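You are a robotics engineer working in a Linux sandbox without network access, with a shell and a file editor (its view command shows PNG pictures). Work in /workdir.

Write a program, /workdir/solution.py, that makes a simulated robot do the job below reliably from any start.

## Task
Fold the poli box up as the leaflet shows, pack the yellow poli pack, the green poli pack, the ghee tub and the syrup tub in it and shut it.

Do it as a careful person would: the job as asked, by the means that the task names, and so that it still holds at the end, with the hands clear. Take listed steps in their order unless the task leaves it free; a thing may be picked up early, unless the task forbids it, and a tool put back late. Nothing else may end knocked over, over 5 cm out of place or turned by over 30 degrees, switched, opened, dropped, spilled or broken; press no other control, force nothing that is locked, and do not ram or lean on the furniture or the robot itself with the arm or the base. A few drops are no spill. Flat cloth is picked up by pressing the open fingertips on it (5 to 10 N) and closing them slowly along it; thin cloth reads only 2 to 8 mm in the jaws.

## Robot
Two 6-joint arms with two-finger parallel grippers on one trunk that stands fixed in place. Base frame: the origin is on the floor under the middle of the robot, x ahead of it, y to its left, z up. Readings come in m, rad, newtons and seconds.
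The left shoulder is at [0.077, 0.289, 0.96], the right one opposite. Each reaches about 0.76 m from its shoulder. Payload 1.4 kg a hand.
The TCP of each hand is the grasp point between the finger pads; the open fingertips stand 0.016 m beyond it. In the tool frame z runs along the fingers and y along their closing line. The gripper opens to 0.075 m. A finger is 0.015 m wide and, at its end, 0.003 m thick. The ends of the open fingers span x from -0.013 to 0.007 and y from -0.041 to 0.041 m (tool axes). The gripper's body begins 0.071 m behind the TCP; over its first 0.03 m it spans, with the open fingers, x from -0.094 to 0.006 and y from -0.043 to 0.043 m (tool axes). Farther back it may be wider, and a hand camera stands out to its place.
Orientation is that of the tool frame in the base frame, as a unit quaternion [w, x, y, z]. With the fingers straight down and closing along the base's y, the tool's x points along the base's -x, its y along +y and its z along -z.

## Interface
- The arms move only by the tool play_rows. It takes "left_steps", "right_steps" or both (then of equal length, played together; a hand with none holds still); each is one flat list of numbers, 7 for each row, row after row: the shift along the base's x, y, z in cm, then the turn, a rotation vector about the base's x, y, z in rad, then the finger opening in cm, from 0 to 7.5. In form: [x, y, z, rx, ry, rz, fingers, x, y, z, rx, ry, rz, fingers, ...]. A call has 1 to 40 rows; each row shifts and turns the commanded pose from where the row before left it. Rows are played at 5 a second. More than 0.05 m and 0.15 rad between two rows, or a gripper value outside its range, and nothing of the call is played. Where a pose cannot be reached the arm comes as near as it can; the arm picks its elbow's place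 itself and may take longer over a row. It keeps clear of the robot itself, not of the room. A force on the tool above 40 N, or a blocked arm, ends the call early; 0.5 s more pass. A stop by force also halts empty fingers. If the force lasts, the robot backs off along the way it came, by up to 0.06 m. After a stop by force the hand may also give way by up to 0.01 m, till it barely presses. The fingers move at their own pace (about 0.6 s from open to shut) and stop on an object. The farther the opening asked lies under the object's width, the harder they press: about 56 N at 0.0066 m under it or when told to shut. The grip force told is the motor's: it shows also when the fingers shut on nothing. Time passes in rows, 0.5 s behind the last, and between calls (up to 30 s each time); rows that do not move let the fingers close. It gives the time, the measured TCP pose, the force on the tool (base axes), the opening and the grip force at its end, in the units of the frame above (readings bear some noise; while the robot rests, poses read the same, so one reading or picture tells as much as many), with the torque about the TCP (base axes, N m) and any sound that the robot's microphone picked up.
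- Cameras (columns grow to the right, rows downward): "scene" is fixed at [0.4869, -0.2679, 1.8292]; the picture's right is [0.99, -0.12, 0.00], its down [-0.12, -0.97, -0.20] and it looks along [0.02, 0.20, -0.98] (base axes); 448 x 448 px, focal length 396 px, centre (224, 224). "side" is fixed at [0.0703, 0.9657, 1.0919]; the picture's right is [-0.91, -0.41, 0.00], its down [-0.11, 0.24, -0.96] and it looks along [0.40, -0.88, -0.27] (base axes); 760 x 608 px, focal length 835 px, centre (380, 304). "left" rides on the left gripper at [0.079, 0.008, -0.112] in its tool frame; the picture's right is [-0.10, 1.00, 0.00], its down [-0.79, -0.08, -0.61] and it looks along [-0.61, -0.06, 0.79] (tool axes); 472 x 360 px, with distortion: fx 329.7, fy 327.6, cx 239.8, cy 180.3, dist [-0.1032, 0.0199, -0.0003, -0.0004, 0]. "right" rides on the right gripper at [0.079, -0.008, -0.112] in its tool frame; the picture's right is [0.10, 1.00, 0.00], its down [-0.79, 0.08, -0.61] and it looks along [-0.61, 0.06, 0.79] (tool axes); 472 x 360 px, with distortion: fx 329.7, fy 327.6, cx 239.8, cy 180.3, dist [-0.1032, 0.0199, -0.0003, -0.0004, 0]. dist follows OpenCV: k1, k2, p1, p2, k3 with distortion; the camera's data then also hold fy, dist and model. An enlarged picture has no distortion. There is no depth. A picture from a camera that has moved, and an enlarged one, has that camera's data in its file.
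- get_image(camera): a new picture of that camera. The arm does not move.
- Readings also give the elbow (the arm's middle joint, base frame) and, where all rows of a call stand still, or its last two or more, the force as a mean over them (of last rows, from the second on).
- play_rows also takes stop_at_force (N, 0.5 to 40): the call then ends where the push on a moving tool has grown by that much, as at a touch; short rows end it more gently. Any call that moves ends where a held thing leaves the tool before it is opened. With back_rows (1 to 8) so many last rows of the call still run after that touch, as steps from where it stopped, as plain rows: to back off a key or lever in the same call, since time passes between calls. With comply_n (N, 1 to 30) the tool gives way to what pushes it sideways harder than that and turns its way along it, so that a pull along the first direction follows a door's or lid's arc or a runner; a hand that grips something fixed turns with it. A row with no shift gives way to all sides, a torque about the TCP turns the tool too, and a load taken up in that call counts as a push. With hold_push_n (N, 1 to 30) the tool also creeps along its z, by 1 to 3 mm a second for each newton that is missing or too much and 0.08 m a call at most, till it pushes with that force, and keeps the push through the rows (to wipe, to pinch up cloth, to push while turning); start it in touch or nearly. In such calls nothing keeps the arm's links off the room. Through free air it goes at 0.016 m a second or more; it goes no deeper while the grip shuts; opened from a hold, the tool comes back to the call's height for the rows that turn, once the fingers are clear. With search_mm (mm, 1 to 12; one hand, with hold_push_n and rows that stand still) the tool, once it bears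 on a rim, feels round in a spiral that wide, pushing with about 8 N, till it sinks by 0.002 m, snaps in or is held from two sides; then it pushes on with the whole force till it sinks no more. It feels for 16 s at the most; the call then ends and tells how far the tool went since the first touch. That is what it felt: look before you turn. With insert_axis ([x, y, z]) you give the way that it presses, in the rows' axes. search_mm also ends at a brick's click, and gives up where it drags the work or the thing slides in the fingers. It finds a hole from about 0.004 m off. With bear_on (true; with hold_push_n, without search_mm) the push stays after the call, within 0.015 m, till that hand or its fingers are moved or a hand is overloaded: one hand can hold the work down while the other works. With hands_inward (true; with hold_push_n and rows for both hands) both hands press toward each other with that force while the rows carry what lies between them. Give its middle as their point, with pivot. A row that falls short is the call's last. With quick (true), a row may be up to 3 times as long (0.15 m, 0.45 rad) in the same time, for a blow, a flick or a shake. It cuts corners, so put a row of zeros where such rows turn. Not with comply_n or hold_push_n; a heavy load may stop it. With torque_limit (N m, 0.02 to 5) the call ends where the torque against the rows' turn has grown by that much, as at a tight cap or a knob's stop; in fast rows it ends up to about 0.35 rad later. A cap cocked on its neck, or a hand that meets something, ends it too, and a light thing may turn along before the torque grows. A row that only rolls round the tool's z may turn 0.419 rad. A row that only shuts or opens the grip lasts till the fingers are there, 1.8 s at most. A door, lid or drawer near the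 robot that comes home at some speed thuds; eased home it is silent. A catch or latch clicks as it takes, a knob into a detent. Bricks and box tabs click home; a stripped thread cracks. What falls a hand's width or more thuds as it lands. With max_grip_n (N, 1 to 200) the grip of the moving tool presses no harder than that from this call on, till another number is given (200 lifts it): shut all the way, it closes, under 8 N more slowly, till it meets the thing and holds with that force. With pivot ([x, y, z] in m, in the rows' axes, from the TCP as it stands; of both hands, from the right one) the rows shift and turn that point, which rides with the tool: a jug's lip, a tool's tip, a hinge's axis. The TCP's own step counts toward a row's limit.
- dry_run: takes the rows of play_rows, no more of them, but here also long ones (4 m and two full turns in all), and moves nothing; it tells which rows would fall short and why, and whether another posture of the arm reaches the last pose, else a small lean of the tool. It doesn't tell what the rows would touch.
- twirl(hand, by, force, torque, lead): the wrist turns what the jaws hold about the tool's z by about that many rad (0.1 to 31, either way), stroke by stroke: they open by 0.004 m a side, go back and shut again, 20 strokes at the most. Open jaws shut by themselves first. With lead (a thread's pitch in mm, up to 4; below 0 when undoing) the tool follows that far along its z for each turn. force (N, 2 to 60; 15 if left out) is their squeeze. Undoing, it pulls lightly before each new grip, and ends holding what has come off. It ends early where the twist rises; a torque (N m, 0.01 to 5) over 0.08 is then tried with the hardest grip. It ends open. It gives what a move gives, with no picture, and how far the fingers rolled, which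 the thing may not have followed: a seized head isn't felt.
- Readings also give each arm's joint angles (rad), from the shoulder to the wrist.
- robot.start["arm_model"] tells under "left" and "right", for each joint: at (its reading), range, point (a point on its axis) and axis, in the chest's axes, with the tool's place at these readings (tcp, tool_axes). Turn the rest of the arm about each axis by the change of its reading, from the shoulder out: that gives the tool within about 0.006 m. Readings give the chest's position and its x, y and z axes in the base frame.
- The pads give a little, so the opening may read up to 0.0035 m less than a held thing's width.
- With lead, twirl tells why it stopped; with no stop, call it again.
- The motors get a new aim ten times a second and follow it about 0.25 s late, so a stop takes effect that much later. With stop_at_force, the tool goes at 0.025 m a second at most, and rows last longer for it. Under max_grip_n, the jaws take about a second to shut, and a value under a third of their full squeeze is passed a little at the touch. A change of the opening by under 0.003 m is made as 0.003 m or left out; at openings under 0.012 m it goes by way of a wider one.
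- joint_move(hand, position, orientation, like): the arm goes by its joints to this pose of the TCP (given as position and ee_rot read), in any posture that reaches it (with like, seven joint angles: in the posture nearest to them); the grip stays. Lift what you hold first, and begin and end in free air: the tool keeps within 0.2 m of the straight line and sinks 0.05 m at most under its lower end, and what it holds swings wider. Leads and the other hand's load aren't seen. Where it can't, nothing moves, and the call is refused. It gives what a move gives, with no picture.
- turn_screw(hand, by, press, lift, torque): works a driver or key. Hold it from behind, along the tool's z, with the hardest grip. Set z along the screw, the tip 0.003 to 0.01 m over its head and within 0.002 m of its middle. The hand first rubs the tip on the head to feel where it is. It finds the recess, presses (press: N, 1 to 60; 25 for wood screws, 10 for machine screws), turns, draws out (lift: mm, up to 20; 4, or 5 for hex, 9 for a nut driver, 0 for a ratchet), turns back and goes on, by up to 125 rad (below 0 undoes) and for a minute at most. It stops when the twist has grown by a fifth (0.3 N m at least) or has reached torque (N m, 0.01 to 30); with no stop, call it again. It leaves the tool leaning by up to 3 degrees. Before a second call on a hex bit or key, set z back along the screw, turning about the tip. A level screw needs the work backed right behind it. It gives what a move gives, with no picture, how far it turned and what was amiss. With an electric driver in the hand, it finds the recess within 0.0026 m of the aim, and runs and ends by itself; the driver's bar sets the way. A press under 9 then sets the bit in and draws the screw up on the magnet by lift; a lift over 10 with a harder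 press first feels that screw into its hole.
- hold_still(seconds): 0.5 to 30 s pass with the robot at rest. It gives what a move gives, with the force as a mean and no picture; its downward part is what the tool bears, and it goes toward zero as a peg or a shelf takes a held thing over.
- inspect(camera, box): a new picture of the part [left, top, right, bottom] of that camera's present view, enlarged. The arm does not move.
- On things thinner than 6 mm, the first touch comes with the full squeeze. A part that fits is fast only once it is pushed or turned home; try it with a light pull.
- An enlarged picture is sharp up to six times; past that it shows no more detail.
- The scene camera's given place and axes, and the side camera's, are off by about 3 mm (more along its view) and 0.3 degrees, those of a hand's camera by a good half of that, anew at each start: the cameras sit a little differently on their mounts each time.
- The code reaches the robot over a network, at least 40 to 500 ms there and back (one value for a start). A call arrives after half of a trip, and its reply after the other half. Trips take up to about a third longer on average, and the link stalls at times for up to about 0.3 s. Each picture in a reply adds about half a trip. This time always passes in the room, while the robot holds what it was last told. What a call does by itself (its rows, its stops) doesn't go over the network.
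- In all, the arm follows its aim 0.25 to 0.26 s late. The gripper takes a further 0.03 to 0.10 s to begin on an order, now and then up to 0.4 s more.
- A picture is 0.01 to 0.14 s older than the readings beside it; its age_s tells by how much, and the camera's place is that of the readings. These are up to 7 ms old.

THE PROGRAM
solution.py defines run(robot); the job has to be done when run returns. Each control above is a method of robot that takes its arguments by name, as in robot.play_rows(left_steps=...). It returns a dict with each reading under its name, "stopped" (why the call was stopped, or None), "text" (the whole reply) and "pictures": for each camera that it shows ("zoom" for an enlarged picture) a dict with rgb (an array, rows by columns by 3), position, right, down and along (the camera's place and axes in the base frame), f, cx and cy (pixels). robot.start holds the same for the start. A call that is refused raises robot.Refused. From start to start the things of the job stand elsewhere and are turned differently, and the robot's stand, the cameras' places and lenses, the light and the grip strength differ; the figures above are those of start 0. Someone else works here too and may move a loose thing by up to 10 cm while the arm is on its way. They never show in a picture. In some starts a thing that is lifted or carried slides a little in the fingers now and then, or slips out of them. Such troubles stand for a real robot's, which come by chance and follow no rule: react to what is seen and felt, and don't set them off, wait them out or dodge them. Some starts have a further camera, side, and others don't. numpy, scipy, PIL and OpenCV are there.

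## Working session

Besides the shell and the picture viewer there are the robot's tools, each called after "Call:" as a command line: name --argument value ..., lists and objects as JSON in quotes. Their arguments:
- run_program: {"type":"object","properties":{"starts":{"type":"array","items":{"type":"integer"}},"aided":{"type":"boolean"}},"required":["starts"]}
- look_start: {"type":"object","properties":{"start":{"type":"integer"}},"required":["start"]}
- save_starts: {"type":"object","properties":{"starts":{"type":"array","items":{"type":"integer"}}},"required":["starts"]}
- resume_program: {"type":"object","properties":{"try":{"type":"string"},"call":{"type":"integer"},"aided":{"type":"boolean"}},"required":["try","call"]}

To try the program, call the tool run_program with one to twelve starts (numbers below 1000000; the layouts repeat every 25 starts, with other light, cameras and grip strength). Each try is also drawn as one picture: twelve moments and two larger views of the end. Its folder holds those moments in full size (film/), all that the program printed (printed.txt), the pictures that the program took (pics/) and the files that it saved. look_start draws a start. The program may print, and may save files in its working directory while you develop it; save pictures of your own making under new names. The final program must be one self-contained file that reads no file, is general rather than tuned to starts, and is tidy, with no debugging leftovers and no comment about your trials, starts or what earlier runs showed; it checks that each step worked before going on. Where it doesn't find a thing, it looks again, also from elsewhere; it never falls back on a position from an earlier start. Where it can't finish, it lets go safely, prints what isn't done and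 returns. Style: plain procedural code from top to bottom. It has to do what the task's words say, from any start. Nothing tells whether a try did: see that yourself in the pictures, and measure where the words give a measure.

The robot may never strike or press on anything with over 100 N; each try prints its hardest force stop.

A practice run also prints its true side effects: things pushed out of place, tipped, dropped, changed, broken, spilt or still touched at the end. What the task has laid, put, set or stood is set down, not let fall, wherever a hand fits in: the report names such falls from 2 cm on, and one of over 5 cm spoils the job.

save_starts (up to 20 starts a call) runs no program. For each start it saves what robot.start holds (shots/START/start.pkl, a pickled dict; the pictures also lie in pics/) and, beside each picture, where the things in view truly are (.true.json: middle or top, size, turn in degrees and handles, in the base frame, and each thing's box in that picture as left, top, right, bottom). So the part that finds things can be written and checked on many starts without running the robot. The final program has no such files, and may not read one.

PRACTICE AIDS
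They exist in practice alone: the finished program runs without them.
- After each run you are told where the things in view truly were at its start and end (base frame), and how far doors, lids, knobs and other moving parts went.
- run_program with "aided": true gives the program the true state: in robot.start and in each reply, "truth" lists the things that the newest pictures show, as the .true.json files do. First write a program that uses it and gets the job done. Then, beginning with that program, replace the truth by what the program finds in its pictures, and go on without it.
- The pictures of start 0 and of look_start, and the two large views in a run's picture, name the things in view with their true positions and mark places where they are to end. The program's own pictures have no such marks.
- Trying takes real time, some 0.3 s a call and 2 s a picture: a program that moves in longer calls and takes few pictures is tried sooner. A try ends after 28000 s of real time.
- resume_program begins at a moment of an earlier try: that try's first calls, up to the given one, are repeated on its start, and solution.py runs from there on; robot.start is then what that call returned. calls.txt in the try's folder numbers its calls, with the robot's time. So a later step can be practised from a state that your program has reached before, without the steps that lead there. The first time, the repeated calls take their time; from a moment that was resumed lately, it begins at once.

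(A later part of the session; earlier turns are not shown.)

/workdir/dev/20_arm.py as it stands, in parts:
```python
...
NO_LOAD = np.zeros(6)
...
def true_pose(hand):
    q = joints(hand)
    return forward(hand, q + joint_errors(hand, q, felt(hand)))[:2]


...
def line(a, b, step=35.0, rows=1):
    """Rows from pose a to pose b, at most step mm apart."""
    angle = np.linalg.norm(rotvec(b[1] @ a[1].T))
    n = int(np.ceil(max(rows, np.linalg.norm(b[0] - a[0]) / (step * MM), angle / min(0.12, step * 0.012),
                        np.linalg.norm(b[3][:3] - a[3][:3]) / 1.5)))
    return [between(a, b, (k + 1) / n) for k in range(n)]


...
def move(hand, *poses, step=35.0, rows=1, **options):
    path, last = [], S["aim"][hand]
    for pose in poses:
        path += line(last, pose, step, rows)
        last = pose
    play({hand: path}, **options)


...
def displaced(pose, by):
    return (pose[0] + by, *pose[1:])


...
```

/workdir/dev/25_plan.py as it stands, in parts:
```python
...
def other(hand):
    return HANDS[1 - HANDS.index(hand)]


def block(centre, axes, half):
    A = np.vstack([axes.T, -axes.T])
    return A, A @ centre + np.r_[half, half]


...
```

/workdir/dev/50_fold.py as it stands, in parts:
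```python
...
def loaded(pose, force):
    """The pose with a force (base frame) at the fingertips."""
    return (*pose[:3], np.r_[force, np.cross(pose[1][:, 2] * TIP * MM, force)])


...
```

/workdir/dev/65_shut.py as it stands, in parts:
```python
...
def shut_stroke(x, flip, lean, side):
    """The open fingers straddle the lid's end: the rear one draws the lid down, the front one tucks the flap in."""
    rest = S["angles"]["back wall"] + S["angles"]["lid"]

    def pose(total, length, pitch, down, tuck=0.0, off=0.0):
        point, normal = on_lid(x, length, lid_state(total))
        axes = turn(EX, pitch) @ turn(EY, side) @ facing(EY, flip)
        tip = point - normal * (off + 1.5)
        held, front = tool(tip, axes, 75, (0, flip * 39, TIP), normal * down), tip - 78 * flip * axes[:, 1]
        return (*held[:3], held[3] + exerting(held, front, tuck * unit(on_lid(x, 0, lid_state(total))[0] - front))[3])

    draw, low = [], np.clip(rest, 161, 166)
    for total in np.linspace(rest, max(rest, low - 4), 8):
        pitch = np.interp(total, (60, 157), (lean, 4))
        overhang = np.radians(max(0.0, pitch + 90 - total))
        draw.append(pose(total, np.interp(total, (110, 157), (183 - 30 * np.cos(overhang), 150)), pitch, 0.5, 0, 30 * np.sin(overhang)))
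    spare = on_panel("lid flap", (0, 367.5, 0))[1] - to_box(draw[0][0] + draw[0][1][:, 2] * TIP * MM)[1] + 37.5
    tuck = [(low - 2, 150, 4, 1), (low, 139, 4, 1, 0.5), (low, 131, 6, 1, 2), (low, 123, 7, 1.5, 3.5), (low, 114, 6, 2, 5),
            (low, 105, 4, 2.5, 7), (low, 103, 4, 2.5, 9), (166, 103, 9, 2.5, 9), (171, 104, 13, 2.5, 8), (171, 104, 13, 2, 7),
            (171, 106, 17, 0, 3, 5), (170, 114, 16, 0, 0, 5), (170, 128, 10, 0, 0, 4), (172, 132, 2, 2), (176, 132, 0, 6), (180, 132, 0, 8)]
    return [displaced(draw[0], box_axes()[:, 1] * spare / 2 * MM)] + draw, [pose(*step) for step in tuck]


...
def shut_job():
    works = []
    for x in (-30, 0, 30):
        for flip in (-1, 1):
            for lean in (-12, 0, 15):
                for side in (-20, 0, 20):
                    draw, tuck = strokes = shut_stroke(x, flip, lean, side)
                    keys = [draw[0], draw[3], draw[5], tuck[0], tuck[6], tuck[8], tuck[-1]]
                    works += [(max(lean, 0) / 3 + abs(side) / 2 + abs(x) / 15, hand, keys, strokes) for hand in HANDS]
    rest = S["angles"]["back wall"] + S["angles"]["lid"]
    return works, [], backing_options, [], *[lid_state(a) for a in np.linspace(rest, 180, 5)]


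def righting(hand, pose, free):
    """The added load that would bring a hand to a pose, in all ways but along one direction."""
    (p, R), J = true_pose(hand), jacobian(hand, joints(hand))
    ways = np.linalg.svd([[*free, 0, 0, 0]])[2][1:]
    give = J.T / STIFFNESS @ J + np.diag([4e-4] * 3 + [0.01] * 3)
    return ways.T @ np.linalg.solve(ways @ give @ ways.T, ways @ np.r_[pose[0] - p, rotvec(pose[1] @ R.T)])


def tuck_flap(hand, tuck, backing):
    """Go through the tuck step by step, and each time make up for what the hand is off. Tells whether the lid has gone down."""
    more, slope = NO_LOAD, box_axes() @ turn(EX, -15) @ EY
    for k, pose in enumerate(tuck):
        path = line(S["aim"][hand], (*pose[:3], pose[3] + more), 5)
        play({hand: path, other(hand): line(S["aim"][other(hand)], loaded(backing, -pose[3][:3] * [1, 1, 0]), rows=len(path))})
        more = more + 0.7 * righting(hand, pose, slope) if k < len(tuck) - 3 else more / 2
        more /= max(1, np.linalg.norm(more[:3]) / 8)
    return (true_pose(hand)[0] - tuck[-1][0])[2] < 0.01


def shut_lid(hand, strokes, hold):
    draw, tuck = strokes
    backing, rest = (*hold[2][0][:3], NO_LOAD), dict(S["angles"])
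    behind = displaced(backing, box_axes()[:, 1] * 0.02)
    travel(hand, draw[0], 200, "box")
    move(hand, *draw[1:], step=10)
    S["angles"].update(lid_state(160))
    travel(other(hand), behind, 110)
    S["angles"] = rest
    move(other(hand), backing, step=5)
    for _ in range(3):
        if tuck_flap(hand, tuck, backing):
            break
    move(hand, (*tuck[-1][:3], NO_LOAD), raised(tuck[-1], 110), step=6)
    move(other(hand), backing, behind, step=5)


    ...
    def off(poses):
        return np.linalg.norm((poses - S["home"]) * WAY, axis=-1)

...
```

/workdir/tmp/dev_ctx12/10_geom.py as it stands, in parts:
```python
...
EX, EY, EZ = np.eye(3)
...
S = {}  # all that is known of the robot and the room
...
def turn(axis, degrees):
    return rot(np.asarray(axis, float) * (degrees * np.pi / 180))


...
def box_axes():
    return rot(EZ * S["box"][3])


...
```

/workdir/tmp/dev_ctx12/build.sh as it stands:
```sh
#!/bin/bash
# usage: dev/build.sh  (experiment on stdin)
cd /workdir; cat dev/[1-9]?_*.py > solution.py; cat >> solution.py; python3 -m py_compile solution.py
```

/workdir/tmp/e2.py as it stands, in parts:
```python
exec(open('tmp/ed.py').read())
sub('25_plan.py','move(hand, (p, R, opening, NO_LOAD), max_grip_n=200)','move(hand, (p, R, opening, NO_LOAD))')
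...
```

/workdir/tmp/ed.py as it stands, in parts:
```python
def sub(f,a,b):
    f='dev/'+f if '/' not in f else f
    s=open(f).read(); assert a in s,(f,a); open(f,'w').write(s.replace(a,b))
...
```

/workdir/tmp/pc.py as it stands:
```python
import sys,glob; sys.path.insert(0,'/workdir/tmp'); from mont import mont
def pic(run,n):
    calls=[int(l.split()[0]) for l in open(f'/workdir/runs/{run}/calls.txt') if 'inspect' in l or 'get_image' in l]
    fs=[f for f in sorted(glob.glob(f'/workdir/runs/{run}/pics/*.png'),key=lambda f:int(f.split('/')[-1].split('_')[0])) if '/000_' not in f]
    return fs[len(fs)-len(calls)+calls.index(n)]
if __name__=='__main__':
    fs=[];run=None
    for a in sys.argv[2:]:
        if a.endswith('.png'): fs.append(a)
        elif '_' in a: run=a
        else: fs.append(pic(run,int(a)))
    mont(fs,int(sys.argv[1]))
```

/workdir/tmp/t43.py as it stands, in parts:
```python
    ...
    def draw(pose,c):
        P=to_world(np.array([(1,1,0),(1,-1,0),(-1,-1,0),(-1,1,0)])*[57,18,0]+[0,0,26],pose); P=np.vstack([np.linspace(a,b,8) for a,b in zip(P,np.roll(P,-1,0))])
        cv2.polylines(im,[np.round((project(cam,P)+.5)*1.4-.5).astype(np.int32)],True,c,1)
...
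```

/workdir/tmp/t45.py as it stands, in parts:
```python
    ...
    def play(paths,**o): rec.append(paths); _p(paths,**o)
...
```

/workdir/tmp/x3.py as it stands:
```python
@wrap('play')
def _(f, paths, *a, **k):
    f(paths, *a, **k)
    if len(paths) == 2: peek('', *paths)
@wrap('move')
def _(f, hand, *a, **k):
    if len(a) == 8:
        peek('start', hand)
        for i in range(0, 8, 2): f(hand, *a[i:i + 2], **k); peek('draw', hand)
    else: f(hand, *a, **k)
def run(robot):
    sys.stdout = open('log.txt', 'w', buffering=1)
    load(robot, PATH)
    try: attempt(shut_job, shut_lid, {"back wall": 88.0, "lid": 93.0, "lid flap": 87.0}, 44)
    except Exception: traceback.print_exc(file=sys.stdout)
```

```bash
cd /workdir; tmp/P runs/102*/log.txt | head -40; for s in 116 120 121; do echo "#### $s"; tmp/L runs/101_start$s/log.txt | grep -v 'hardest press' | tail -42 | cut -c1-170; done
```

```text
shut_lid BW=88 L=93 LF=87
 slide tray [399, 2, 146] -> [659, -278, 126]
 see tray #440 q1.00 d[13, 11, 0]
 slide box [534, 168, 58] -> [414, 228, 148]
 see box #450 q0.98 d[5, -8, 0] err[0, 1, 0] 
 ready [420, 220, 148] merit 45 l c2 [-30, 126, 196] t9 r5 r c3 [0, 103, 38] t26 r-79 cpu 8
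 peek start #454 l lag [1 2 2] -0d F [ 3 -4 -1] | LF=46 L=12 BW=32 B=([-1, 0, 1], 0, 0)
 peek draw #456 l lag [-2 -1 0] -0d F [ 5 -2 -2] | LF=46 L=14 BW=45 B=([-1, 0, 1], 0, 0)
 peek draw #458 l lag [-2 -1 1] -1d F [ 4 -1 -3] | LF=46 L=20 BW=71 B=([-1, 0, 1], 0, 0)
 peek draw #460 l lag [-2 2 2] -0d F [-1 -2 0] | LF=46 L=32 B=([-1, 0, 1], 0, 0)
 peek draw #462 l lag [-1 1 2] -1d F [-9 -5 2] | LF=46 L=65 B=([-1, 0, 1], 0, 0)
 peek #468 l lag [ 0 0 -1] -0d F [-10 -6 2] r lag [-1 3 0] +1d F [ 3 -10 0] | BW=90 LF=46 L=68 B=([-1, 0, 1], 0, 0)
 peek #471 l lag [-2 1 1] -0d F [-5 -3 0] r lag [-1 3 0] +0d F [ 4 -13 0] | BW=88 LF=45 L=73 B=([-1, 0, 1], 0, 0)
 peek #474 l lag [-2 -4 5] -2d F [-5 -1 -2] r lag [-2 5 -1] +1d F [ 3 -14 0] | BW=86 LF=46 L=74 B=([-1, 0, 1], 0, 0)
 peek #477 l lag [ -4 -11 6] -3d F [-1 4 -5] r lag [-1 6 -1] +1d F [ 5 -24 0] | BW=85 LF=46 L=76 B=([-1, 1, 1], 0, 0)
 peek #480 l lag [ -6 -17 8] -2d F [-3 8 -7] r lag [-1 9 -1] +2d F [ 4 -20 0] | BW=85 LF=45 L=76 B=([-1, 3, 1], 0, 0)
 peek #483 l lag [-12 -19 12] -1d F [ 0 14 -11] r lag [-1 14 -1] +4d F [ 3 -21 -1] | BW=85 LF=44 L=75 B=([-4, 8, 1], -2, 0)
 peek #486 l lag [-13 -19 13] -1d F [ -1 16 -13] r lag [-2 16 -1] +4d F [ 3 -21 -1] | BW=85 LF=45 L=75 B=([-5, 9, 1], -2, 0)
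 peek #489 l lag [-11 -20 11] -2d F [ -2 15 -12] r lag [-2 18 0] +5d F [ 3 -24 -1] | BW=86 LF=44 L=79 B=([-3, 11, 1], -1, 0)
 peek #492 l lag [ -9 -19 9] -2d F [ 0 15 -11] r lag [-1 19 -1] +5d F [ 5 -29 -1] | BW=86 LF=44 L=83 B=([-2, 12, 1], -1, 0)
 peek #495 l lag [ -8 -19 9] -2d F [ 0 14 -10] r lag [-2 19 0] +5d F [ 3 -22 -1] | BW=86 LF=44 L=83 B=([-1, 13, 1], -1, 0)
 peek #498 l lag [ -4 -18 0] -3d F [10 14 -7] r lag [-1 20 0] +5d F [ 4 -22 -1] | BW=87 LF=45 L=85 B=([0, 15, 1], 0, 0)
 peek #501 l lag [ -2 -10 -4] -2d F [ 5 7 -4] r lag [-1 19 0] +5d F [ 3 -17 -1] | BW=87 LF=46 L=85 B=([1, 15, 1], 0, 0)
 peek #504 l lag [ 11 18 -10] +4d F [3 2 0] r lag [-1 17 0] +4d F [ 3 -17 -1] | BW=90 LF=69 L=82 B=([1, 15, 1], 0, 0)
 peek #507 l lag [18 23 -8] +4d F [-3 -3 0] r lag [-1 16 0] +4d F [ 3 -16 -1] | BW=90 LF=51 L=83 B=([1, 14, 1], 0, 0)
 peek #510 l lag [17 20 -8] +4d F [ 1 -1 -4] r lag [ 0 12 0] +3d F [ 4 -19 -1] | BW=90 LF=32 L=87 B=([0, 13, 1], 0, 0)
 peek #513 l lag [18 19 1] +4d F [ 4 0 -9] r lag [-1 13 1] +3d F [ 2 -12 -1] | BW=90 LF=29 L=87 B=([0, 13, 1], 0, 0)
 see box #519 q0.94 d[-4, -7, -2] err[-1, 2, 0] BW=57 L=48(92) LF=83(38)
@519 done t=1656 real=735
#### 116
pinch_and_turn LF=50
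 ready [503, 0, 54] merit 56 l c2 [40, 283, 163] t56 r61 r c1 [-50, 20, 5] t0 r-40
 see box #384 q0.92 d[-1, -1, 0] err[-6, -3, -1] BW=30 LF=45(46)
@384 stage fold the lid t=1385 real=1040
== pack the goods
 see YPP #385 q0.19 NO d[0, 0, 0] err[-3, 2, 0]
 see YPP #386 WIDE q0.88 d[36, 62, 0] err[-8, -5, 0]
 see YPP #387 q1.00 d[0, 0, 0] err[-9, -5, -1]
 slide box [502, 0, 54] -> [482, -20, 64]
 see box #397 q0.92 d[1, 3, -1] err[-6, -3, 0] 
 slide tray [630, -247, 60] -> [690, -267, 150]
 see tray #407 q0.42 NO d[0, 0, 0]
 see tray #408 WIDE q0.60 d[15, 75, -2]
 see tray #409 q0.74 d[-2, 2, 1]
 see tray #419 q0.96 d[18, -2, -1]
setback: no hand can take the tray farther
 see tray #420 q0.96 d[0, 0, 0]
 see box #421 q0.16 NO d[0, 0, 0] err[55, 192, 8] tilt16 
 see box #422 WIDE q0.09 NO d[0, 0, 0] err[55, 192, 8] tilt16 
 see box #425 left WIDE q0.39 NO d[0, 0, 0] err[55, 192, 8] tilt16 BW=29(41) L=9(14)
 see box #428 left WIDE q0.36 NO d[0, 0, 0] err[55, 192, 9] tilt17 BW=29(41) L=9(14)
 see box #431 right WIDE q0.49 NO d[0, 0, 0] err[55, 192, 9] tilt17 BW=29(42) L=9(14)
 see box #434 right WIDE q0.24 NO d[0, 0, 0] err[55, 192, 9] tilt17 BW=29(42) L=9(14)
Stopped, as the box is not to be seen - not done: pack the goods, shut the box
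 slide box [484, -18, 64] -> [464, 102, 44]
setback: the box has been moved
 see tray #441 q0.96 d[0, 1, 0]
 see box #442 q0.18 NO d[0, 0, 0] err[56, 192, 9] tilt17 
 see box #443 WIDE q0.12 NO d[0, 0, 0] err[56, 192, 9] tilt17 
 see box #446 left WIDE q0.55 NO d[0, 0, 0] err[56, 192, 9] tilt18 BW=29(42) L=9(14)
 see box #449 left WIDE q0.44 NO d[0, 0, 0] err[56, 192, 9] tilt18 BW=29(42) L=9(14)
 see box #452 right WIDE q0.58 d[29, -58, -12] err[85, 135, -2] tilt18 RS=78(89) BW=28(43) L=9(14)
 see box #453 q0.12 NO d[0, 0, 0] err[85, 135, -2] tilt18 
 slide box [513, -76, 52] -> [473, 104, 52]
 see box #463 q0.19 NO d[0, 0, 0] err[94, 149, 1] 
 see box #464 WIDE q0.47 NO d[0, 0, 0] err[94, 149, 1] 
 see box #467 left WIDE q0.32 NO d[0, 0, 0] err[94, 149, 1] RS=78(92) RBE=82(88) BW=28(37)
 see box #470 left WIDE q0.39 NO d[0, 0, 0] err[94, 149, 1] RS=78(92) RBE=82(88) BW=28(37)
 see box #473 right WIDE q0.19 NO d[0, 0, 0] err[94, 149, 1] RS=78(92) RBE=82(88) BW=28(37)
 see box #476 right WIDE q0.28 NO d[0, 0, 0] err[94, 149, 1] RS=78(92) RBE=82(88) BW=28(37)
Not tidied up: the box is not to be seen
END 476 real 1529 LS=90 RS=78 LFE=90 RFE=90 LBE=89 RBE=82 FW=90 WT=90 IW=90 BW=28 L=9 LLW=90 RLW=94 LF=45
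#### 120
== fold up the sides
pry 
 slide box [432, 201, 14] -> [312, 221, 14]
 drag lag [7 0 0] +0d F [-5 2 -9]
 see box #56 q1.00 d[39, -10, -1] err[-7, -1, 0] 
 see box #57 q1.00 d[0, 0, 0] err[-7, -1, 0] 
 ready [351, 211, 13] merit 62 l c8 [112, 6, 3] t15 r-57 None
 see box #65 q1.00 d[0, -1, 0] err[-8, 0, 0] 
lift_side RS=88 RFE=-15 RBE=-15
 ready [351, 211, 13] merit 22 l c10 [100, -5, 23] t33 r94 r c9 [-35, -55, 7] t35 r79
 work lag [1 0 4] +0d F [ -1 -1 -21]
 work lag [ 0 -1 0] +0d F [2 1 0]
 see box #78 q1.00 d[-10, -15, 0] err[-8, -1, 0] RS=89 RFE=-27 RBE=-26
pry 
 slide box [341, 196, 12] -> [401, 216, 12]
 see box #88 q0.99 d[-4, 0, 0] err[-8, 0, 0] 
 ready [397, 216, 12] merit 70 l c0 [-112, 0, 1] t3 r-41 None
 see box #96 q0.99 d[-1, 0, 0] err[-7, -1, 0] 
lift_side LS=88 LFE=-15 LBE=-15
 slide tray [378, -124, 179] -> [338, -304, 169]
 see tray #106 q0.13 NO d[0, 0, 0]
 see tray #107 WIDE q0.70 d[5, 56, 23]
 see tray #108 q0.91 d[0, 1, 0]
 slide box [396, 215, 12] -> [356, 255, -168]
 see box #119 q0.09 NO d[0, 0, 0] err[31, -90, -47] 
 see box #120 WIDE q0.23 NO d[0, 0, 0] err[31, -90, -47] 
 see box #123 left WIDE q0.16 NO d[0, 0, 0] err[31, -90, -47] RS=87(73) RBE=-25(-10)
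 see box #126 left WIDE q0.25 NO d[0, 0, 0] err[31, -90, -47] RS=87(73) RBE=-25(-10)
 see box #129 right WIDE q0.34 NO d[0, 0, 0] err[31, -90, -47] RS=87(73) RBE=-25(-10)
 see box #132 right WIDE q0.17 NO d[0, 0, 0] err[31, -90, -47] RS=87(73) RBE=-25(-10)
Stopped, as the box is not to be seen - not done: fold up the sides, fold in the ears, lock the front wall, fold the lid, pack the goods, shut the box
 slide box [356, 255, -168] -> [396, 315, -138]
setback: the box has been moved
 see tray #139 q0.91 d[0, -1, 0]
 see box #140 q0.07 NO d[0, 0, 0] err[31, -90, -47] 
 see box #141 WIDE q0.20 NO d[0, 0, 0] err[31, -90, -47] 
 see box #144 left WIDE q0.18 NO d[0, 0, 0] err[31, -90, -47] RS=87(73) RBE=-25(-10)
 see box #147 left WIDE q0.25 NO d[0, 0, 0] err[31, -90, -47] RS=87(73) RBE=-25(-10)
 see box #150 right WIDE q0.35 NO d[0, 0, 0] err[31, -90, -47] RS=87(73) RBE=-25(-10)
 see box #153 right WIDE q0.21 NO d[0, 0, 0] err[31, -90, -47] RS=87(73) RBE=-25(-10)
Not tidied up: the box is not to be seen
END 153 real 582 LS=7 RS=87 RFE=-27 RBE=-25
#### 121
 ready [422, 76, 29] merit 62 r c4 [-18, -74, 47] t17 r7 l c4 [25, 35, 6] t21 r41
 >> 254 work/roll_wall ['right hand out of reach, approached as far as the arm can: row 11 (row 11: the arm would meet the other arm; short by 0.007 m and 0.017 rad)']
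setback: a pose was out of reach
 see tray #266 q0.91 d[0, 0, 0]
 see box #267 q0.92 d[-13, 5, -1] err[2, 2, 1] FW=48 WT=40 IW=42
roll_wall FW=90 WT=90 IW=90
 ready [410, 81, 29] merit 63 r c3 [2, -75, 47] t17 r8 l c4 [25, 35, 6] t21 r40
 >> 273 work/roll_wall ['right hand out of reach, approached as far as the arm can: row 11 (row 11: the arm would meet the other arm; short by 0.007 m and 0.017 rad)']
setback: a pose was out of reach
 see tray #285 q0.91 d[0, 0, 0]
 see box #286 q0.92 d[-13, 5, -1] err[1, 2, 0] FW=48 WT=38 IW=42
roll_wall FW=90 WT=90 IW=90
 ready [396, 86, 28] merit 62 r c3 [2, -75, 47] t17 r10 l c4 [25, 35, 6] t21 r40
 >> 292 work/roll_wall ['right hand out of reach, approached as far as the arm can: row 11 (row 11: the arm would meet the other arm; short by 0.005 m and 0.017 rad)']
 work lag [-3 1 34] +9d F [-10 -1 -10]
setback: the front wall has not closed
 see tray #308 q0.91 d[0, 1, 0]
 see box #309 q0.96 d[-11, 4, 0] err[1, 1, 0] FW=49 WT=41 IW=42
roll_wall FW=90 WT=90 IW=90
 ready [385, 89, 28] merit 60 r c1 [-20, -75, 46] t14 r9 l c4 [25, 35, 6] t21 r40
 >> 315 work/roll_wall ['right hand out of reach, approached as far as the arm can: row 12 (row 12: the arm would meet the other arm; short by 0.007 m and 0.017 rad)']
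setback: a pose was out of reach
 >> 320 move/let_go ['right hand out of reach, approached as far as the arm can: row 1 (row 1: the arm would meet the other arm; short by 0.012 m and 0.0 rad)']
while drawing back: a pose was out of reach
 >> 323 move/let_go ['right hand out of reach, approached as far as the arm can: row 1 (row 1: the arm would meet the other arm; short by 0.006 m and 0.0 rad)']
while drawing back: a pose was out of reach
 >> 326 move/let_go ['right hand out of reach, approached as far as the arm can: row 1 (row 1: the arm would meet the other arm; short by 0.008 m and 0.0 rad)']
while drawing back: a pose was out of reach
 see tray #336 q0.92 d[0, 0, 0]
 see box #337 q0.92 d[-8, 3, -1] err[2, 1, 0] FW=48 WT=39 IW=42
roll_wall FW=90 WT=90 IW=90
 ready [377, 92, 27] merit 57 r c3 [2, -75, 47] t17 r13 l c8 [0, 55, 7] t35 r-47
 work lag [-5 -8 31] +0d F [ 0 1 -22]
setback: the front wall has not closed
 see tray #355 q0.91 d[0, -1, 0]
 see box #356 q0.95 d[0, 0, 0] err[1, 1, 0] FW=50 WT=39 IW=44
Stopped, as the front wall's tabs are not home - not done: lock the front wall, fold the lid, pack the goods, shut the box
 slide tray [651, -218, 44] -> [631, -158, 64]
 see tray #366 q0.87 d[-2, 6, 1]
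 slide tray [630, -153, 65] -> [630, -153, 55]
 see tray #376 q0.91 d[-7, 7, 2]
END 376 real 809 LS=89 RS=87 LFE=89 RFE=90 LBE=93 RBE=91 FW=50 WT=39 IW=44
```

```bash
cd /workdir; python3 tmp/pc.py 3 102_start123 470 473 482 097_start101 456 459 462
```

```text
(no output)
```

View /workdir/tmp/a.png

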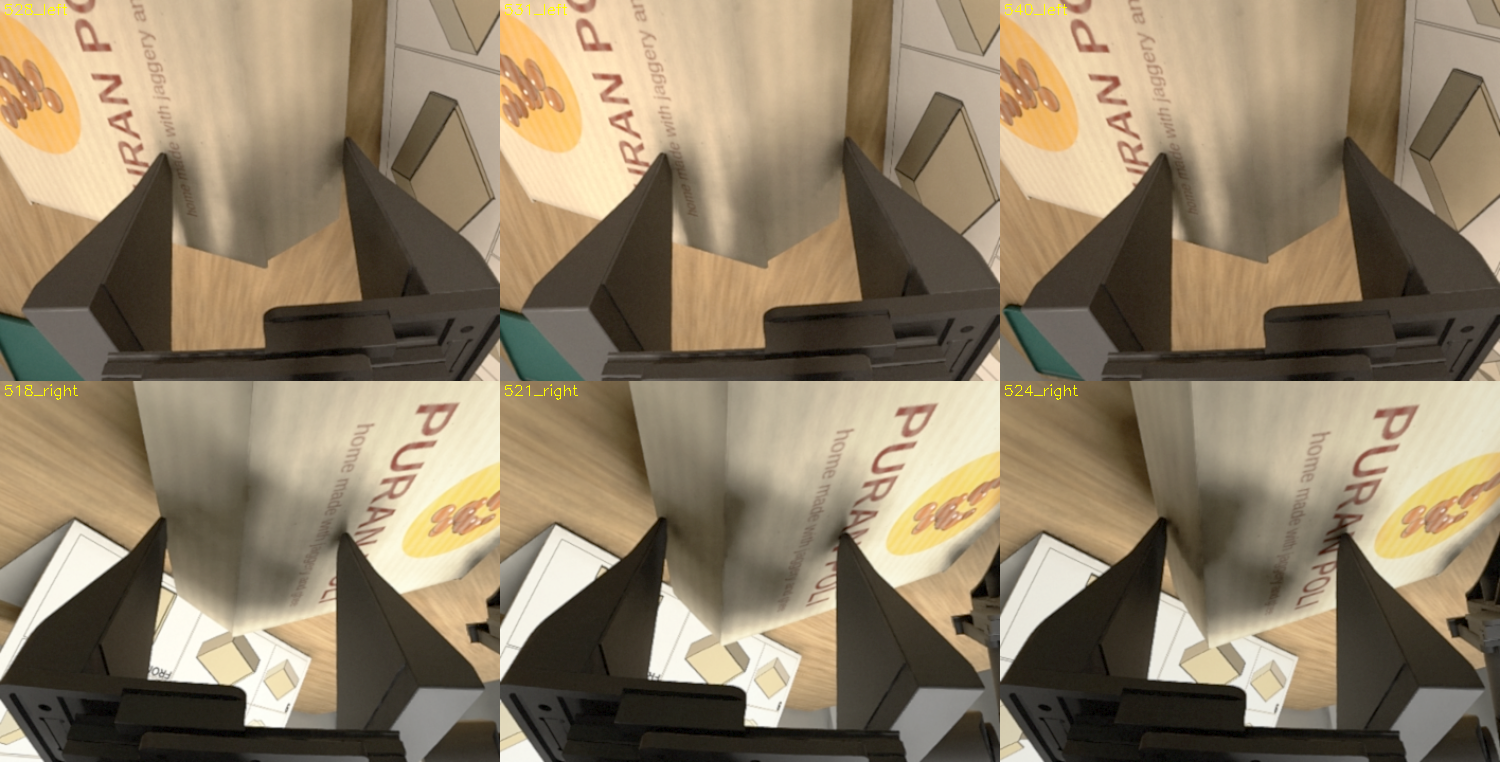

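```bash
cd /workdir; python3 - <<'E'
exec(open('tmp/ed.py').read())
f='dev/65_shut.py'
block(f,"    tuck = [(low - 2, 150","    return [displaced(draw[0]",'''    tuck = [(low - 2, 146, -5, 1), (low, 132, -5, 1, 0.5), (low, 130, 0, 1, 1), (low, 126, 4, 1, 2), (low, 121, 6, 1.5, 3.5),
            (low, 113, 6, 2, 5), (low, 105, 4, 2.5, 7), (low, 103, 4, 2.5, 9), (166, 103, 9, 2.5, 9), (171, 104, 13, 2.5, 8),
            (171, 106, 17, 0, 3, 5), (170, 114, 16, 0, 0, 5), (170, 128, 10, 0, 0, 4), (172, 132, 2, 2), (176, 132, 0, 6), (180, 132, 0, 8)]
''')
sub(f,"(60, 157), (lean, 4))","(60, 157), (lean, -3))")
sub(f,"tuck[0], tuck[6], tuck[8], tuck[-1]]","tuck[1], tuck[7], tuck[9], tuck[-1]]")
block(f,"def tuck_flap","def shut_lid",'''def tuck_flap(hand, tuck, backing, last_try):
    """Go through the tuck step by step, and each time make up for what the hand is off. Tells whether the lid has gone down."""
    more, back, slope = NO_LOAD, box_axes()[:, 1], box_axes() @ turn(EX, -15) @ EY
    for k, pose in enumerate(tuck):
        path = line(S["aim"][hand], (*pose[:3], pose[3] + more), 5)
        play({hand: path, other(hand): line(S["aim"][other(hand)], loaded(backing, -pose[3][:3] * [1, 1, 0]), rows=len(path))})
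        ahead = (true_pose(hand)[0] - pose[0] - true_pose(other(hand))[0] + backing[0]) @ back
        if k < 8 and not last_try and not -0.016 < ahead < 0.03:
            return False
        more = more + 0.7 * righting(hand, pose, slope) if k < len(tuck) - 3 else more / 2
        more /= max(1, np.linalg.norm(more[:3]) / 8)
    return (true_pose(hand)[0] - tuck[-1][0])[2] < 0.01


''')
sub(f,'''    for _ in range(3):
        if tuck_flap(hand, tuck, backing):
            break
''','''    for tries in range(4):
        if tuck_flap(hand, tuck, backing, tries == 3):
            break
        move(other(hand), backing)
        shift = box_axes()[:, 1] * ((true_pose(other(hand))[0] - backing[0]) @ box_axes()[:, 1])
        backing, *tuck = (displaced(pose, shift) for pose in (backing, *tuck))
''')
E
(cat tmp/x3.py; echo "PATH='/workdir/runs/101_start123/state_429.pkz'") | dev/build.sh;  cat dev/25_plan.py
```

```text
# ---------------------------------------------------------------- keeping clear
# The arms are modelled as balls, obstacles as convex solids (A, b), which hold the points x with A x <= b.

# x, y, z and radius in the tool frame (mm); a finger's y counts from its pad
FINGER_BALLS = np.array([
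    (-1, 2, 11, 5), (3, 3, -2, 5), (-17, 3, -1, 6), (2, 5, -20, 7), (-31, 5, -19, 8), (0, 7, -40, 9), (-24, 7, -42, 12),
    (-48, 7, -36, 10), (-70, 8, -52, 11), (-88, 9, -58, 11), (-6, 11, -60, 14)], float)
HAND_BALLS = np.array([
    (-10, 30, -80, 20), (-10, -30, -80, 20), (-80, 32, -76, 22), (-80, -32, -76, 22), (-44, 24, -80, 24), (-44, -24, -80, 24),
    (-44, 0, -118, 33), (-74, 0, -98, 20), (88, 0, -113, 24), (48, 0, -119, 12), (12, 0, -124, 12)], float)
RADII = MM * np.r_[FINGER_BALLS[:, 3], FINGER_BALLS[:, 3], HAND_BALLS[:, 3], 35, 42, 50, 36, 36, 36, 42, 58, 58, [42] * 5]
UPPER = -5  # the last balls are the upper arm's
TIP_BALLS = [0, len(FINGER_BALLS)]
BIG_BALLS = np.r_[TIP_BALLS, 6, 6 + len(FINGER_BALLS), np.flatnonzero(RADII > 0.0125)]
FRONT_BALLS = np.arange(2 * len(FINGER_BALLS) + len(HAND_BALLS))
PARKED = np.array([-0.5, -0.55, 1.28, 1.45, np.pi / 2, 0.0])


def other(hand):
    return HANDS[1 - HANDS.index(hand)]


def block(centre, axes, half):
    A = np.vstack([axes.T, -axes.T])
    return A, A @ centre + np.r_[half, half]


SHELF = block(np.array([0.06, 0, 0.841]), np.eye(3), [0.12, 0.438, 0.063])


def slab(name, frames):
    """A panel of the box as an obstacle."""
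    outline = cv2.convexHull(np.array(PANELS[name][3], np.float32))[:, 0].astype(float)
    sides = np.roll(outline, -1, 0) - outline
    A = np.vstack([np.c_[sides[:, 1], -sides[:, 0], 0 * sides[:, 0]] / np.linalg.norm(sides, axis=1)[:, None], EZ, -EZ])
    b = np.r_[(A[:-2, :2] * outline).sum(1), CARD, 0] * MM
    R, t = frames[name]
    A = A @ (box_axes() @ R).T
    return A, b + A @ to_world(t)


def panels(skip=(), **changes):
    """The raised panels as obstacles."""
    frames = panel_frames({**S["angles"], **changes})
    return [slab(name, frames) for name, (R, t) in frames.items() if name not in skip and (R[2, 2] < 0.99 or t[2] > 8)]


def sweeping(states, touched=(), skip=()):
    """The panels as obstacles that change from pose to pose; the fingers may meet those that are touched."""
    frames = [panel_frames({**S["angles"], **state}) for state in states]
    raised = [name for name in PANELS if name not in skip and any(f[name][0][2, 2] < 0.99 or f[name][1][2] > 8 for f in frames)]
    slabs = {name: [np.array(a) for a in zip(*(slab(name, f) for f in frames))] for name in raised}
    return [(A, b, 2 * len(FINGER_BALLS) * (name in touched)) for name, (A, b) in slabs.items()]


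def balls(hand, q, opening, cal=None):
    """The middles of the arm's balls, at one or many sets of joint angles."""
    p, R, points, axes = forward(hand, q, cal)
    finger = FINGER_BALLS[:, :3] + np.asarray(opening, float)[..., None, None] / 2 * EY
    local = np.concatenate([finger, finger * [1, -1, 1], HAND_BALLS[:, :3] + 0 * finger[..., :1, :]], -2) * MM
    elbow, knuckle, wrist = (points[..., k, :] for k in (2, 3, 4))
    above = cross(knuckle - elbow, axes[..., 1, :]) / FOREARM
    links = [wrist, wrist - S["feet"][hand][1] * 0.066 * axes[..., 4, :], knuckle + 0.15 * (wrist - knuckle)]
    links += [knuckle + (elbow - knuckle) * s + max(0.018, 0.04 * s * (s < 1)) * above for s in (0.15, 0.3, 0.45, 0.6, 0.8, 1)]
    links += [elbow + (points[..., 1, :] - elbow) * s for s in (0.15, 0.4, 0.65, 0.9, 1.15)]
    return np.concatenate([p[..., None, :] + local @ np.swapaxes(R, -1, -2), np.stack(links, -2)], -2)


def distance(middles, solid):
    A, b, first = (*solid, 0)[:3]
    return ((A @ middles[..., first:UPPER, :].swapaxes(-1, -2) - b[..., None]).max(-2) - RADII[first:UPPER]).min(-1)


def squares(a, b):
    """The squared distances between two sets of points."""
    return (a * a).sum(-1)[..., None] + (b * b).sum(-1)[..., None, :] - 2 * a @ b.swapaxes(-1, -2)


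def stacked(paths):
    return [np.array([[pose[k] for pose in path] for path in paths]) for k in range(4)]


def assess(hand, p, R, opening, load, solids):
    """For paths of equal length: the least clearance (mm), and the balls as they stand and as they are commanded."""
    q, room = inverse(hand, p, R)
    loaded_q = q + (jacobian(hand, q) @ load[..., None])[..., 0] / STIFFNESS
    command = loaded_q - S["cal"][hand][:6]
    room = np.minimum(room, joint_room(hand, command))
    middles, sent = balls(hand, q, opening), balls(hand, command, opening, AS_READ)
    height, index = middles[..., 2] - RADII - TABLE, cells(middles)
    own = np.sqrt(squares(middles[..., UPPER + 1:, :], middles[..., FRONT_BALLS, :]).min(-2))
    gaps = [(room - 0.03) * 0.25, (room > 0.03) - 0.5, 2 * (MOST_GIVE - np.linalg.norm(forward(hand, loaded_q)[0] - p, axis=-1)),
            np.delete(height, TIP_BALLS, -1).min(-1) + 0.012, (own - RADII[FRONT_BALLS]).min(-1) - 0.05,
            np.where(height < 0.012, 2 * S["top"][index] * MM - 0.016, 1).min(-1),
            np.maximum(S["clutter"][index] * MM - RADII, height - 0.11).min(-1), distance(sent, SHELF) - 0.012]
    gaps += [distance(middles, solid) for solid in (SHELF, *S["room"].values(), *solids)]
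    return np.min([g.min(1) for g in gaps], 0) / MM, np.stack([middles, sent], 2).reshape(len(p), -1, len(RADII), 3)


def apart(one, many):
    """The least distance (mm) between the balls of one path and those of each of many paths."""
    a, b = (np.float32(middles[..., BIG_BALLS, :] - [0.4, 0, TABLE]) for middles in (one, many))
    d = np.sqrt(np.abs(squares(a, b.reshape(-1, 3)).min(0))) - RADII[BIG_BALLS, None].astype(np.float32)
    return (d.min(0).reshape(b.shape[:-1]) - RADII[BIG_BALLS]).min((1, 2)) / MM


def rank(options, solids, least=0, enough=20):
    """Options are (cost, hand, path, details). Gives those that are clear, best first, with merit and balls."""
    ranked = []
    for hand in HANDS:
        own = [option for option in options if option[1] == hand]
        if own:
            gaps, middles = assess(hand, *stacked([option[2] for option in own]), solids)
            ranked += [(min(g, enough) - option[0], option, m) for g, m, option in zip(gaps, middles, own) if g > least]
    return sorted(ranked, key=lambda entry: -entry[0])


def choose(works, holds):
    """The best pair of ranked options, one for each hand, in which the arms keep apart and the blank does not spin."""
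    best = (-np.inf, None, None)
    for hand in HANDS:
        partners = [entry for entry in holds if entry[1][1] != hand]
        if not partners:
            continue
        merits, middles = np.array([entry[0] for entry in partners]), np.array([entry[2] for entry in partners])
        press, _, late = partners[0][1][3]
        for merit, option, own in [entry for entry in works if entry[1][1] == hand][:40]:
            twist = np.abs([cross(p - middles[:, 0, 0], load[:3])[:, 2] + load[5] for p, _, _, load in option[2]]).max(0)
            total = merit + merits - 40 * np.maximum(twist - 0.2 * (press > 0), 0)
            fit = np.flatnonzero((twist < 0.5) & (total + 30 > best[0]))[:250]
            if len(fit):
                gaps = apart(own[2 * late:], middles[fit])
                total = np.where(gaps > 4, total[fit] + np.minimum(gaps, 30), -np.inf)
                if total.max() > best[0]:
                    best = total.max(), option, partners[fit[total.argmax()]][1]
    return best


def plan(works, obstacles, holds=None, hold_obstacles=(), *shapes):
    """The merit of the best way to do a job, and its options for the working hand and for the holding one.

    A job is the options and obstacles for the working hand, a function that gives the options for the holding
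    hand, that hand's obstacles, and then the shapes through which the box passes.
    """
    ranked = rank(works, [*obstacles, tray_solid()])
    if not ranked or (elbow_room("box", S["box"][None], swept(shapes), None, shapes) if shapes else footing("box", S["box"][None])) < 3:
        return -np.inf, None, None
    return choose(ranked, rank(holds(), [*hold_obstacles, tray_solid()])) if holds else (ranked[0][0] + 50, ranked[0][1], None)


def standing(hand):
    p, R, opening, _ = S["aim"][hand]
    return balls(hand, inverse(hand, p, R)[0], opening)[None, None]


def hovering(hand, pose, height):
    """Joint angles that have the fingertips straight above their place in a pose; the tool leans outward if it has to."""
    p, R = raised(pose, height)[:2]
    leans = np.array([turn(unit(cross(p - S["feet"][hand][0], EZ)), a) for a in range(0, 70, 5)]) @ R
    q, room = inverse(hand, p + (R[:, 2] - leans[:, :, 2]) * TIP * MM, leans)
    return q[np.argmax(np.minimum(room, 0.05))]


def travel(hand, pose, height=90, thing=None, **options):
    """Go up, across by the joints, and down to a pose, by the lowest way that is clear, if the thing is still there."""
    start, rng = S["aim"][hand], np.random.default_rng(0)
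    low, high = S["ranges"][hand].T + S["cal"][hand][:6] + [[0.04, 0.04, 0.42, 0.04, 0.04, 0.04], [-0.04] * 6]
    solids = [SHELF, *S["room"].values(), *(panels() if "box" in S else [])]
    lifts, best = height + np.array([0, 50, 110, 170]), (-np.inf, None)
    for k in range(300):
        ends = lifts[[k // 3] * 2] if k < 12 else rng.choice(lifts, 2)
        q0, q1 = (np.clip(hovering(hand, a, lift), low, high) for a, lift in zip((start, pose), ends))
        middle = (q0 + q1) / 2
        via = (middle, middle - [0, 0.35, 0, -0.2, 0, 0], (middle + PARKED) / 2)[k % 3] + rng.normal(0, 0.3, 6) * (k >= 12)
        via = np.clip(via, low + 0.06, high - 0.06)
        across = swing(hand, q0, via, pose[2]) + swing(hand, via, q1, pose[2])
        p, R, opening, _ = (a[0] for a in stacked([across]))
        middles = balls(hand, inverse(hand, p, R)[0], opening)
        gaps = [distance(middles, solid).min() for solid in solids] + [(middles[..., 2] - RADII).min() - TABLE - 0.025]
        gaps += [(p @ A.T - b).max(-1).min() - 0.045 for A, b in solids if options.get("carrying")]
        clear = min(min(gaps) / MM, apart(middles, standing(other(hand)))[0], 25)
        if clear > best[0] + 2:
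            best = clear, line(start, pose_at(hand, q0, start[2])) + across
        if best[0] > 22 - k / 12:
            break
    if best[0] < 5:
        print("tight travel", hand, best[0])
    if thing:
        play({hand: best[1]})
        make_sure(thing)
    play({hand: best[1] * (not thing) + line(best[1][-1], pose, 25)}, **options)


def park(hand):
    """Lift the hand and put it out of the way."""
    goal = pose_at(hand, PARKED, S["aim"][hand][2])
    if np.linalg.norm(goal[0] - S["aim"][hand][0]) > MM:
        travel(hand, goal, 130)
    p, R = S["sent"][hand]
    if hand in S["unsure"] or np.linalg.norm(p - read_pose(hand)[0]) > 0.012:
        S["reply"] = S["robot"].joint_move(hand=hand, position=p.tolist(), like=S["reply"][hand + "_joint angles"],
                                           orientation=np.roll(Rotation.from_matrix(R).as_quat(), 1).tolist())
        S["unsure"].discard(hand)


def let_go():
    """From whatever state: take off all load, open the fingers, draw them back and park the hands."""
    for _ in range(4):
        try:
            for hand in sorted(HANDS, key=lambda hand: -S["aim"][hand][0][2]):
                p, R, opening, _ = S["aim"][hand]
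                if p[2] < TABLE + 0.3:
                    move(hand, (p, R, opening, NO_LOAD))
                    for _ in range(6 * (gap(hand) > 1)):
                        opening = min(75.0, gap(hand) + 12)
                        play({hand: [(p, R, opening, NO_LOAD)] * 3}, max_grip_n=200)
                        if S["reply"][hand + "_finger_force"] < 1:
                            break
                    back = p + (EZ - 3 * R[:, 2]) * 0.01
                    if inverse(hand, back, R)[1] > 0.03:
                        move(hand, (back, R, opening, NO_LOAD), step=10)
                park(hand)
            return
        except Setback as reason:
            print("while drawing back:", reason)
    raise Trouble("the hands cannot get clear")


def retract():
    """Draw both hands up from where they start, and turn them aside."""
    paths = {}
    for hand in HANDS:
        high = np.r_[joints(hand)[0], PARKED[1:]]
        paths[hand] = swing(hand, joints(hand), high, 75.0) + swing(hand, high, PARKED, 75.0)
    play(paths)
    for hand in HANDS:
        park(hand)
```

Call:
resume_program --try "101_start123" --call 429 --aided true

```text
start 123: the program ran to its end; ended at 1736 s after 238 calls; force stops 0; side effects: poli tray was pushed out of place; picture: runs/103_start123/film.png
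truly, at the start (base frame, m): poli box middle [0.305, 0.173, 0.741], turned 67.0 degrees; poli pack middle [0.678, -0.068, 0.757], turned -133.0 degrees; poli box inside top [0.303, 0.174, 0.743], turned 67.0 degrees; poli pack middle [0.619, -0.013, 0.757], turned -133.0 degrees; ghee tub middle [0.587, 0.077, 0.759], turned -133.0 degrees; syrup tub middle [0.526, 0.011, 0.759], turned -133.0 degrees; poli box right side middle [0.351, 0.279, 0.741], turned to 0.0 degrees (shut 90.0, open 0.0); poli box left front ear middle [0.371, 0.018, 0.741], turned to -0.0 degrees (shut 90.0, open 0.0); poli box back wall middle [0.194, 0.221, 0.741], turned to -0.0 degrees (shut 90.0, open 0.0); poli box right back ear middle [0.24, 0.327, 0.741], turned to 0.0 degrees (shut 90.0, open 0.0); poli box front wall middle [0.416, 0.125, 0.741], turned to -0.0 degrees (shut 90.0, open 0.0); poli box right front ear middle [0.463, 0.231, 0.741], turned to -0.0 degrees (shut 90.0, open 0.0); poli box wall top middle [0.441, 0.114, 0.741], turned to -0.0 degrees (shut 90.0, open 0.0); poli box left side middle [0.259, 0.067, 0.741], turned to 0.0 degrees (shut 90.0, open 0.0); poli box inner wall middle [0.465, 0.104, 0.741], turned to 0.0 degrees (shut 90.0, open 0.0); poli box left back ear middle [0.149, 0.115, 0.741], turned to 0.0 degrees (shut 90.0, open 0.0)
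truly, at the end (base frame, m): poli box middle [0.415, 0.231, 0.741], turned 147.0 degrees; poli pack middle [0.445, 0.263, 0.756], turned 147.0 degrees; poli box inside top [0.414, 0.23, 0.743], turned 147.0 degrees; poli pack middle [0.41, 0.217, 0.756], turned 148.0 degrees; poli box lid flap middle [0.38, 0.178, 0.96], turned to 68.9 degrees (shut 90.0, open 0.0); poli box right lid wing middle [0.296, 0.206, 0.868], turned to 92.9 degrees (shut 90.0, open 0.0)
truly, parts that move: poli box right side turns from 90 (shut) to 0 (open) degrees: 0 at the start, 0 to 90.4 on the way, 89.5 at the end; poli box left front ear turns from 90 (shut) to 0 (open) degrees: -0 at the start, -0 to -0 on the way, -0 at the end; poli box back wall turns from 90 (shut) to 0 (open) degrees: -0 at the start, -0 to 90.5 on the way, 62.1 at the end; poli box right back ear turns from 90 (shut) to 0 (open) degrees: 0 at the start, 0 to 90 on the way, 88.6 at the end; poli box front wall turns from 90 (shut) to 0 (open) degrees: -0 at the start, -0 to 89.4 on the way, 89.4 at the end; poli box right front ear turns from 90 (shut) to 0 (open) degrees: -0 at the start, -0 to -0 on the way, -0 at the end; poli box wall top turns from 90 (shut) to 0 (open) degrees: -0 at the start, -0 to 92.9 on the way, 92.9 at the end; poli box left side turns from 90 (shut) to 0 (open) degrees: 0 at the start, 0 to 90 on the way, 89.9 at the end
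```

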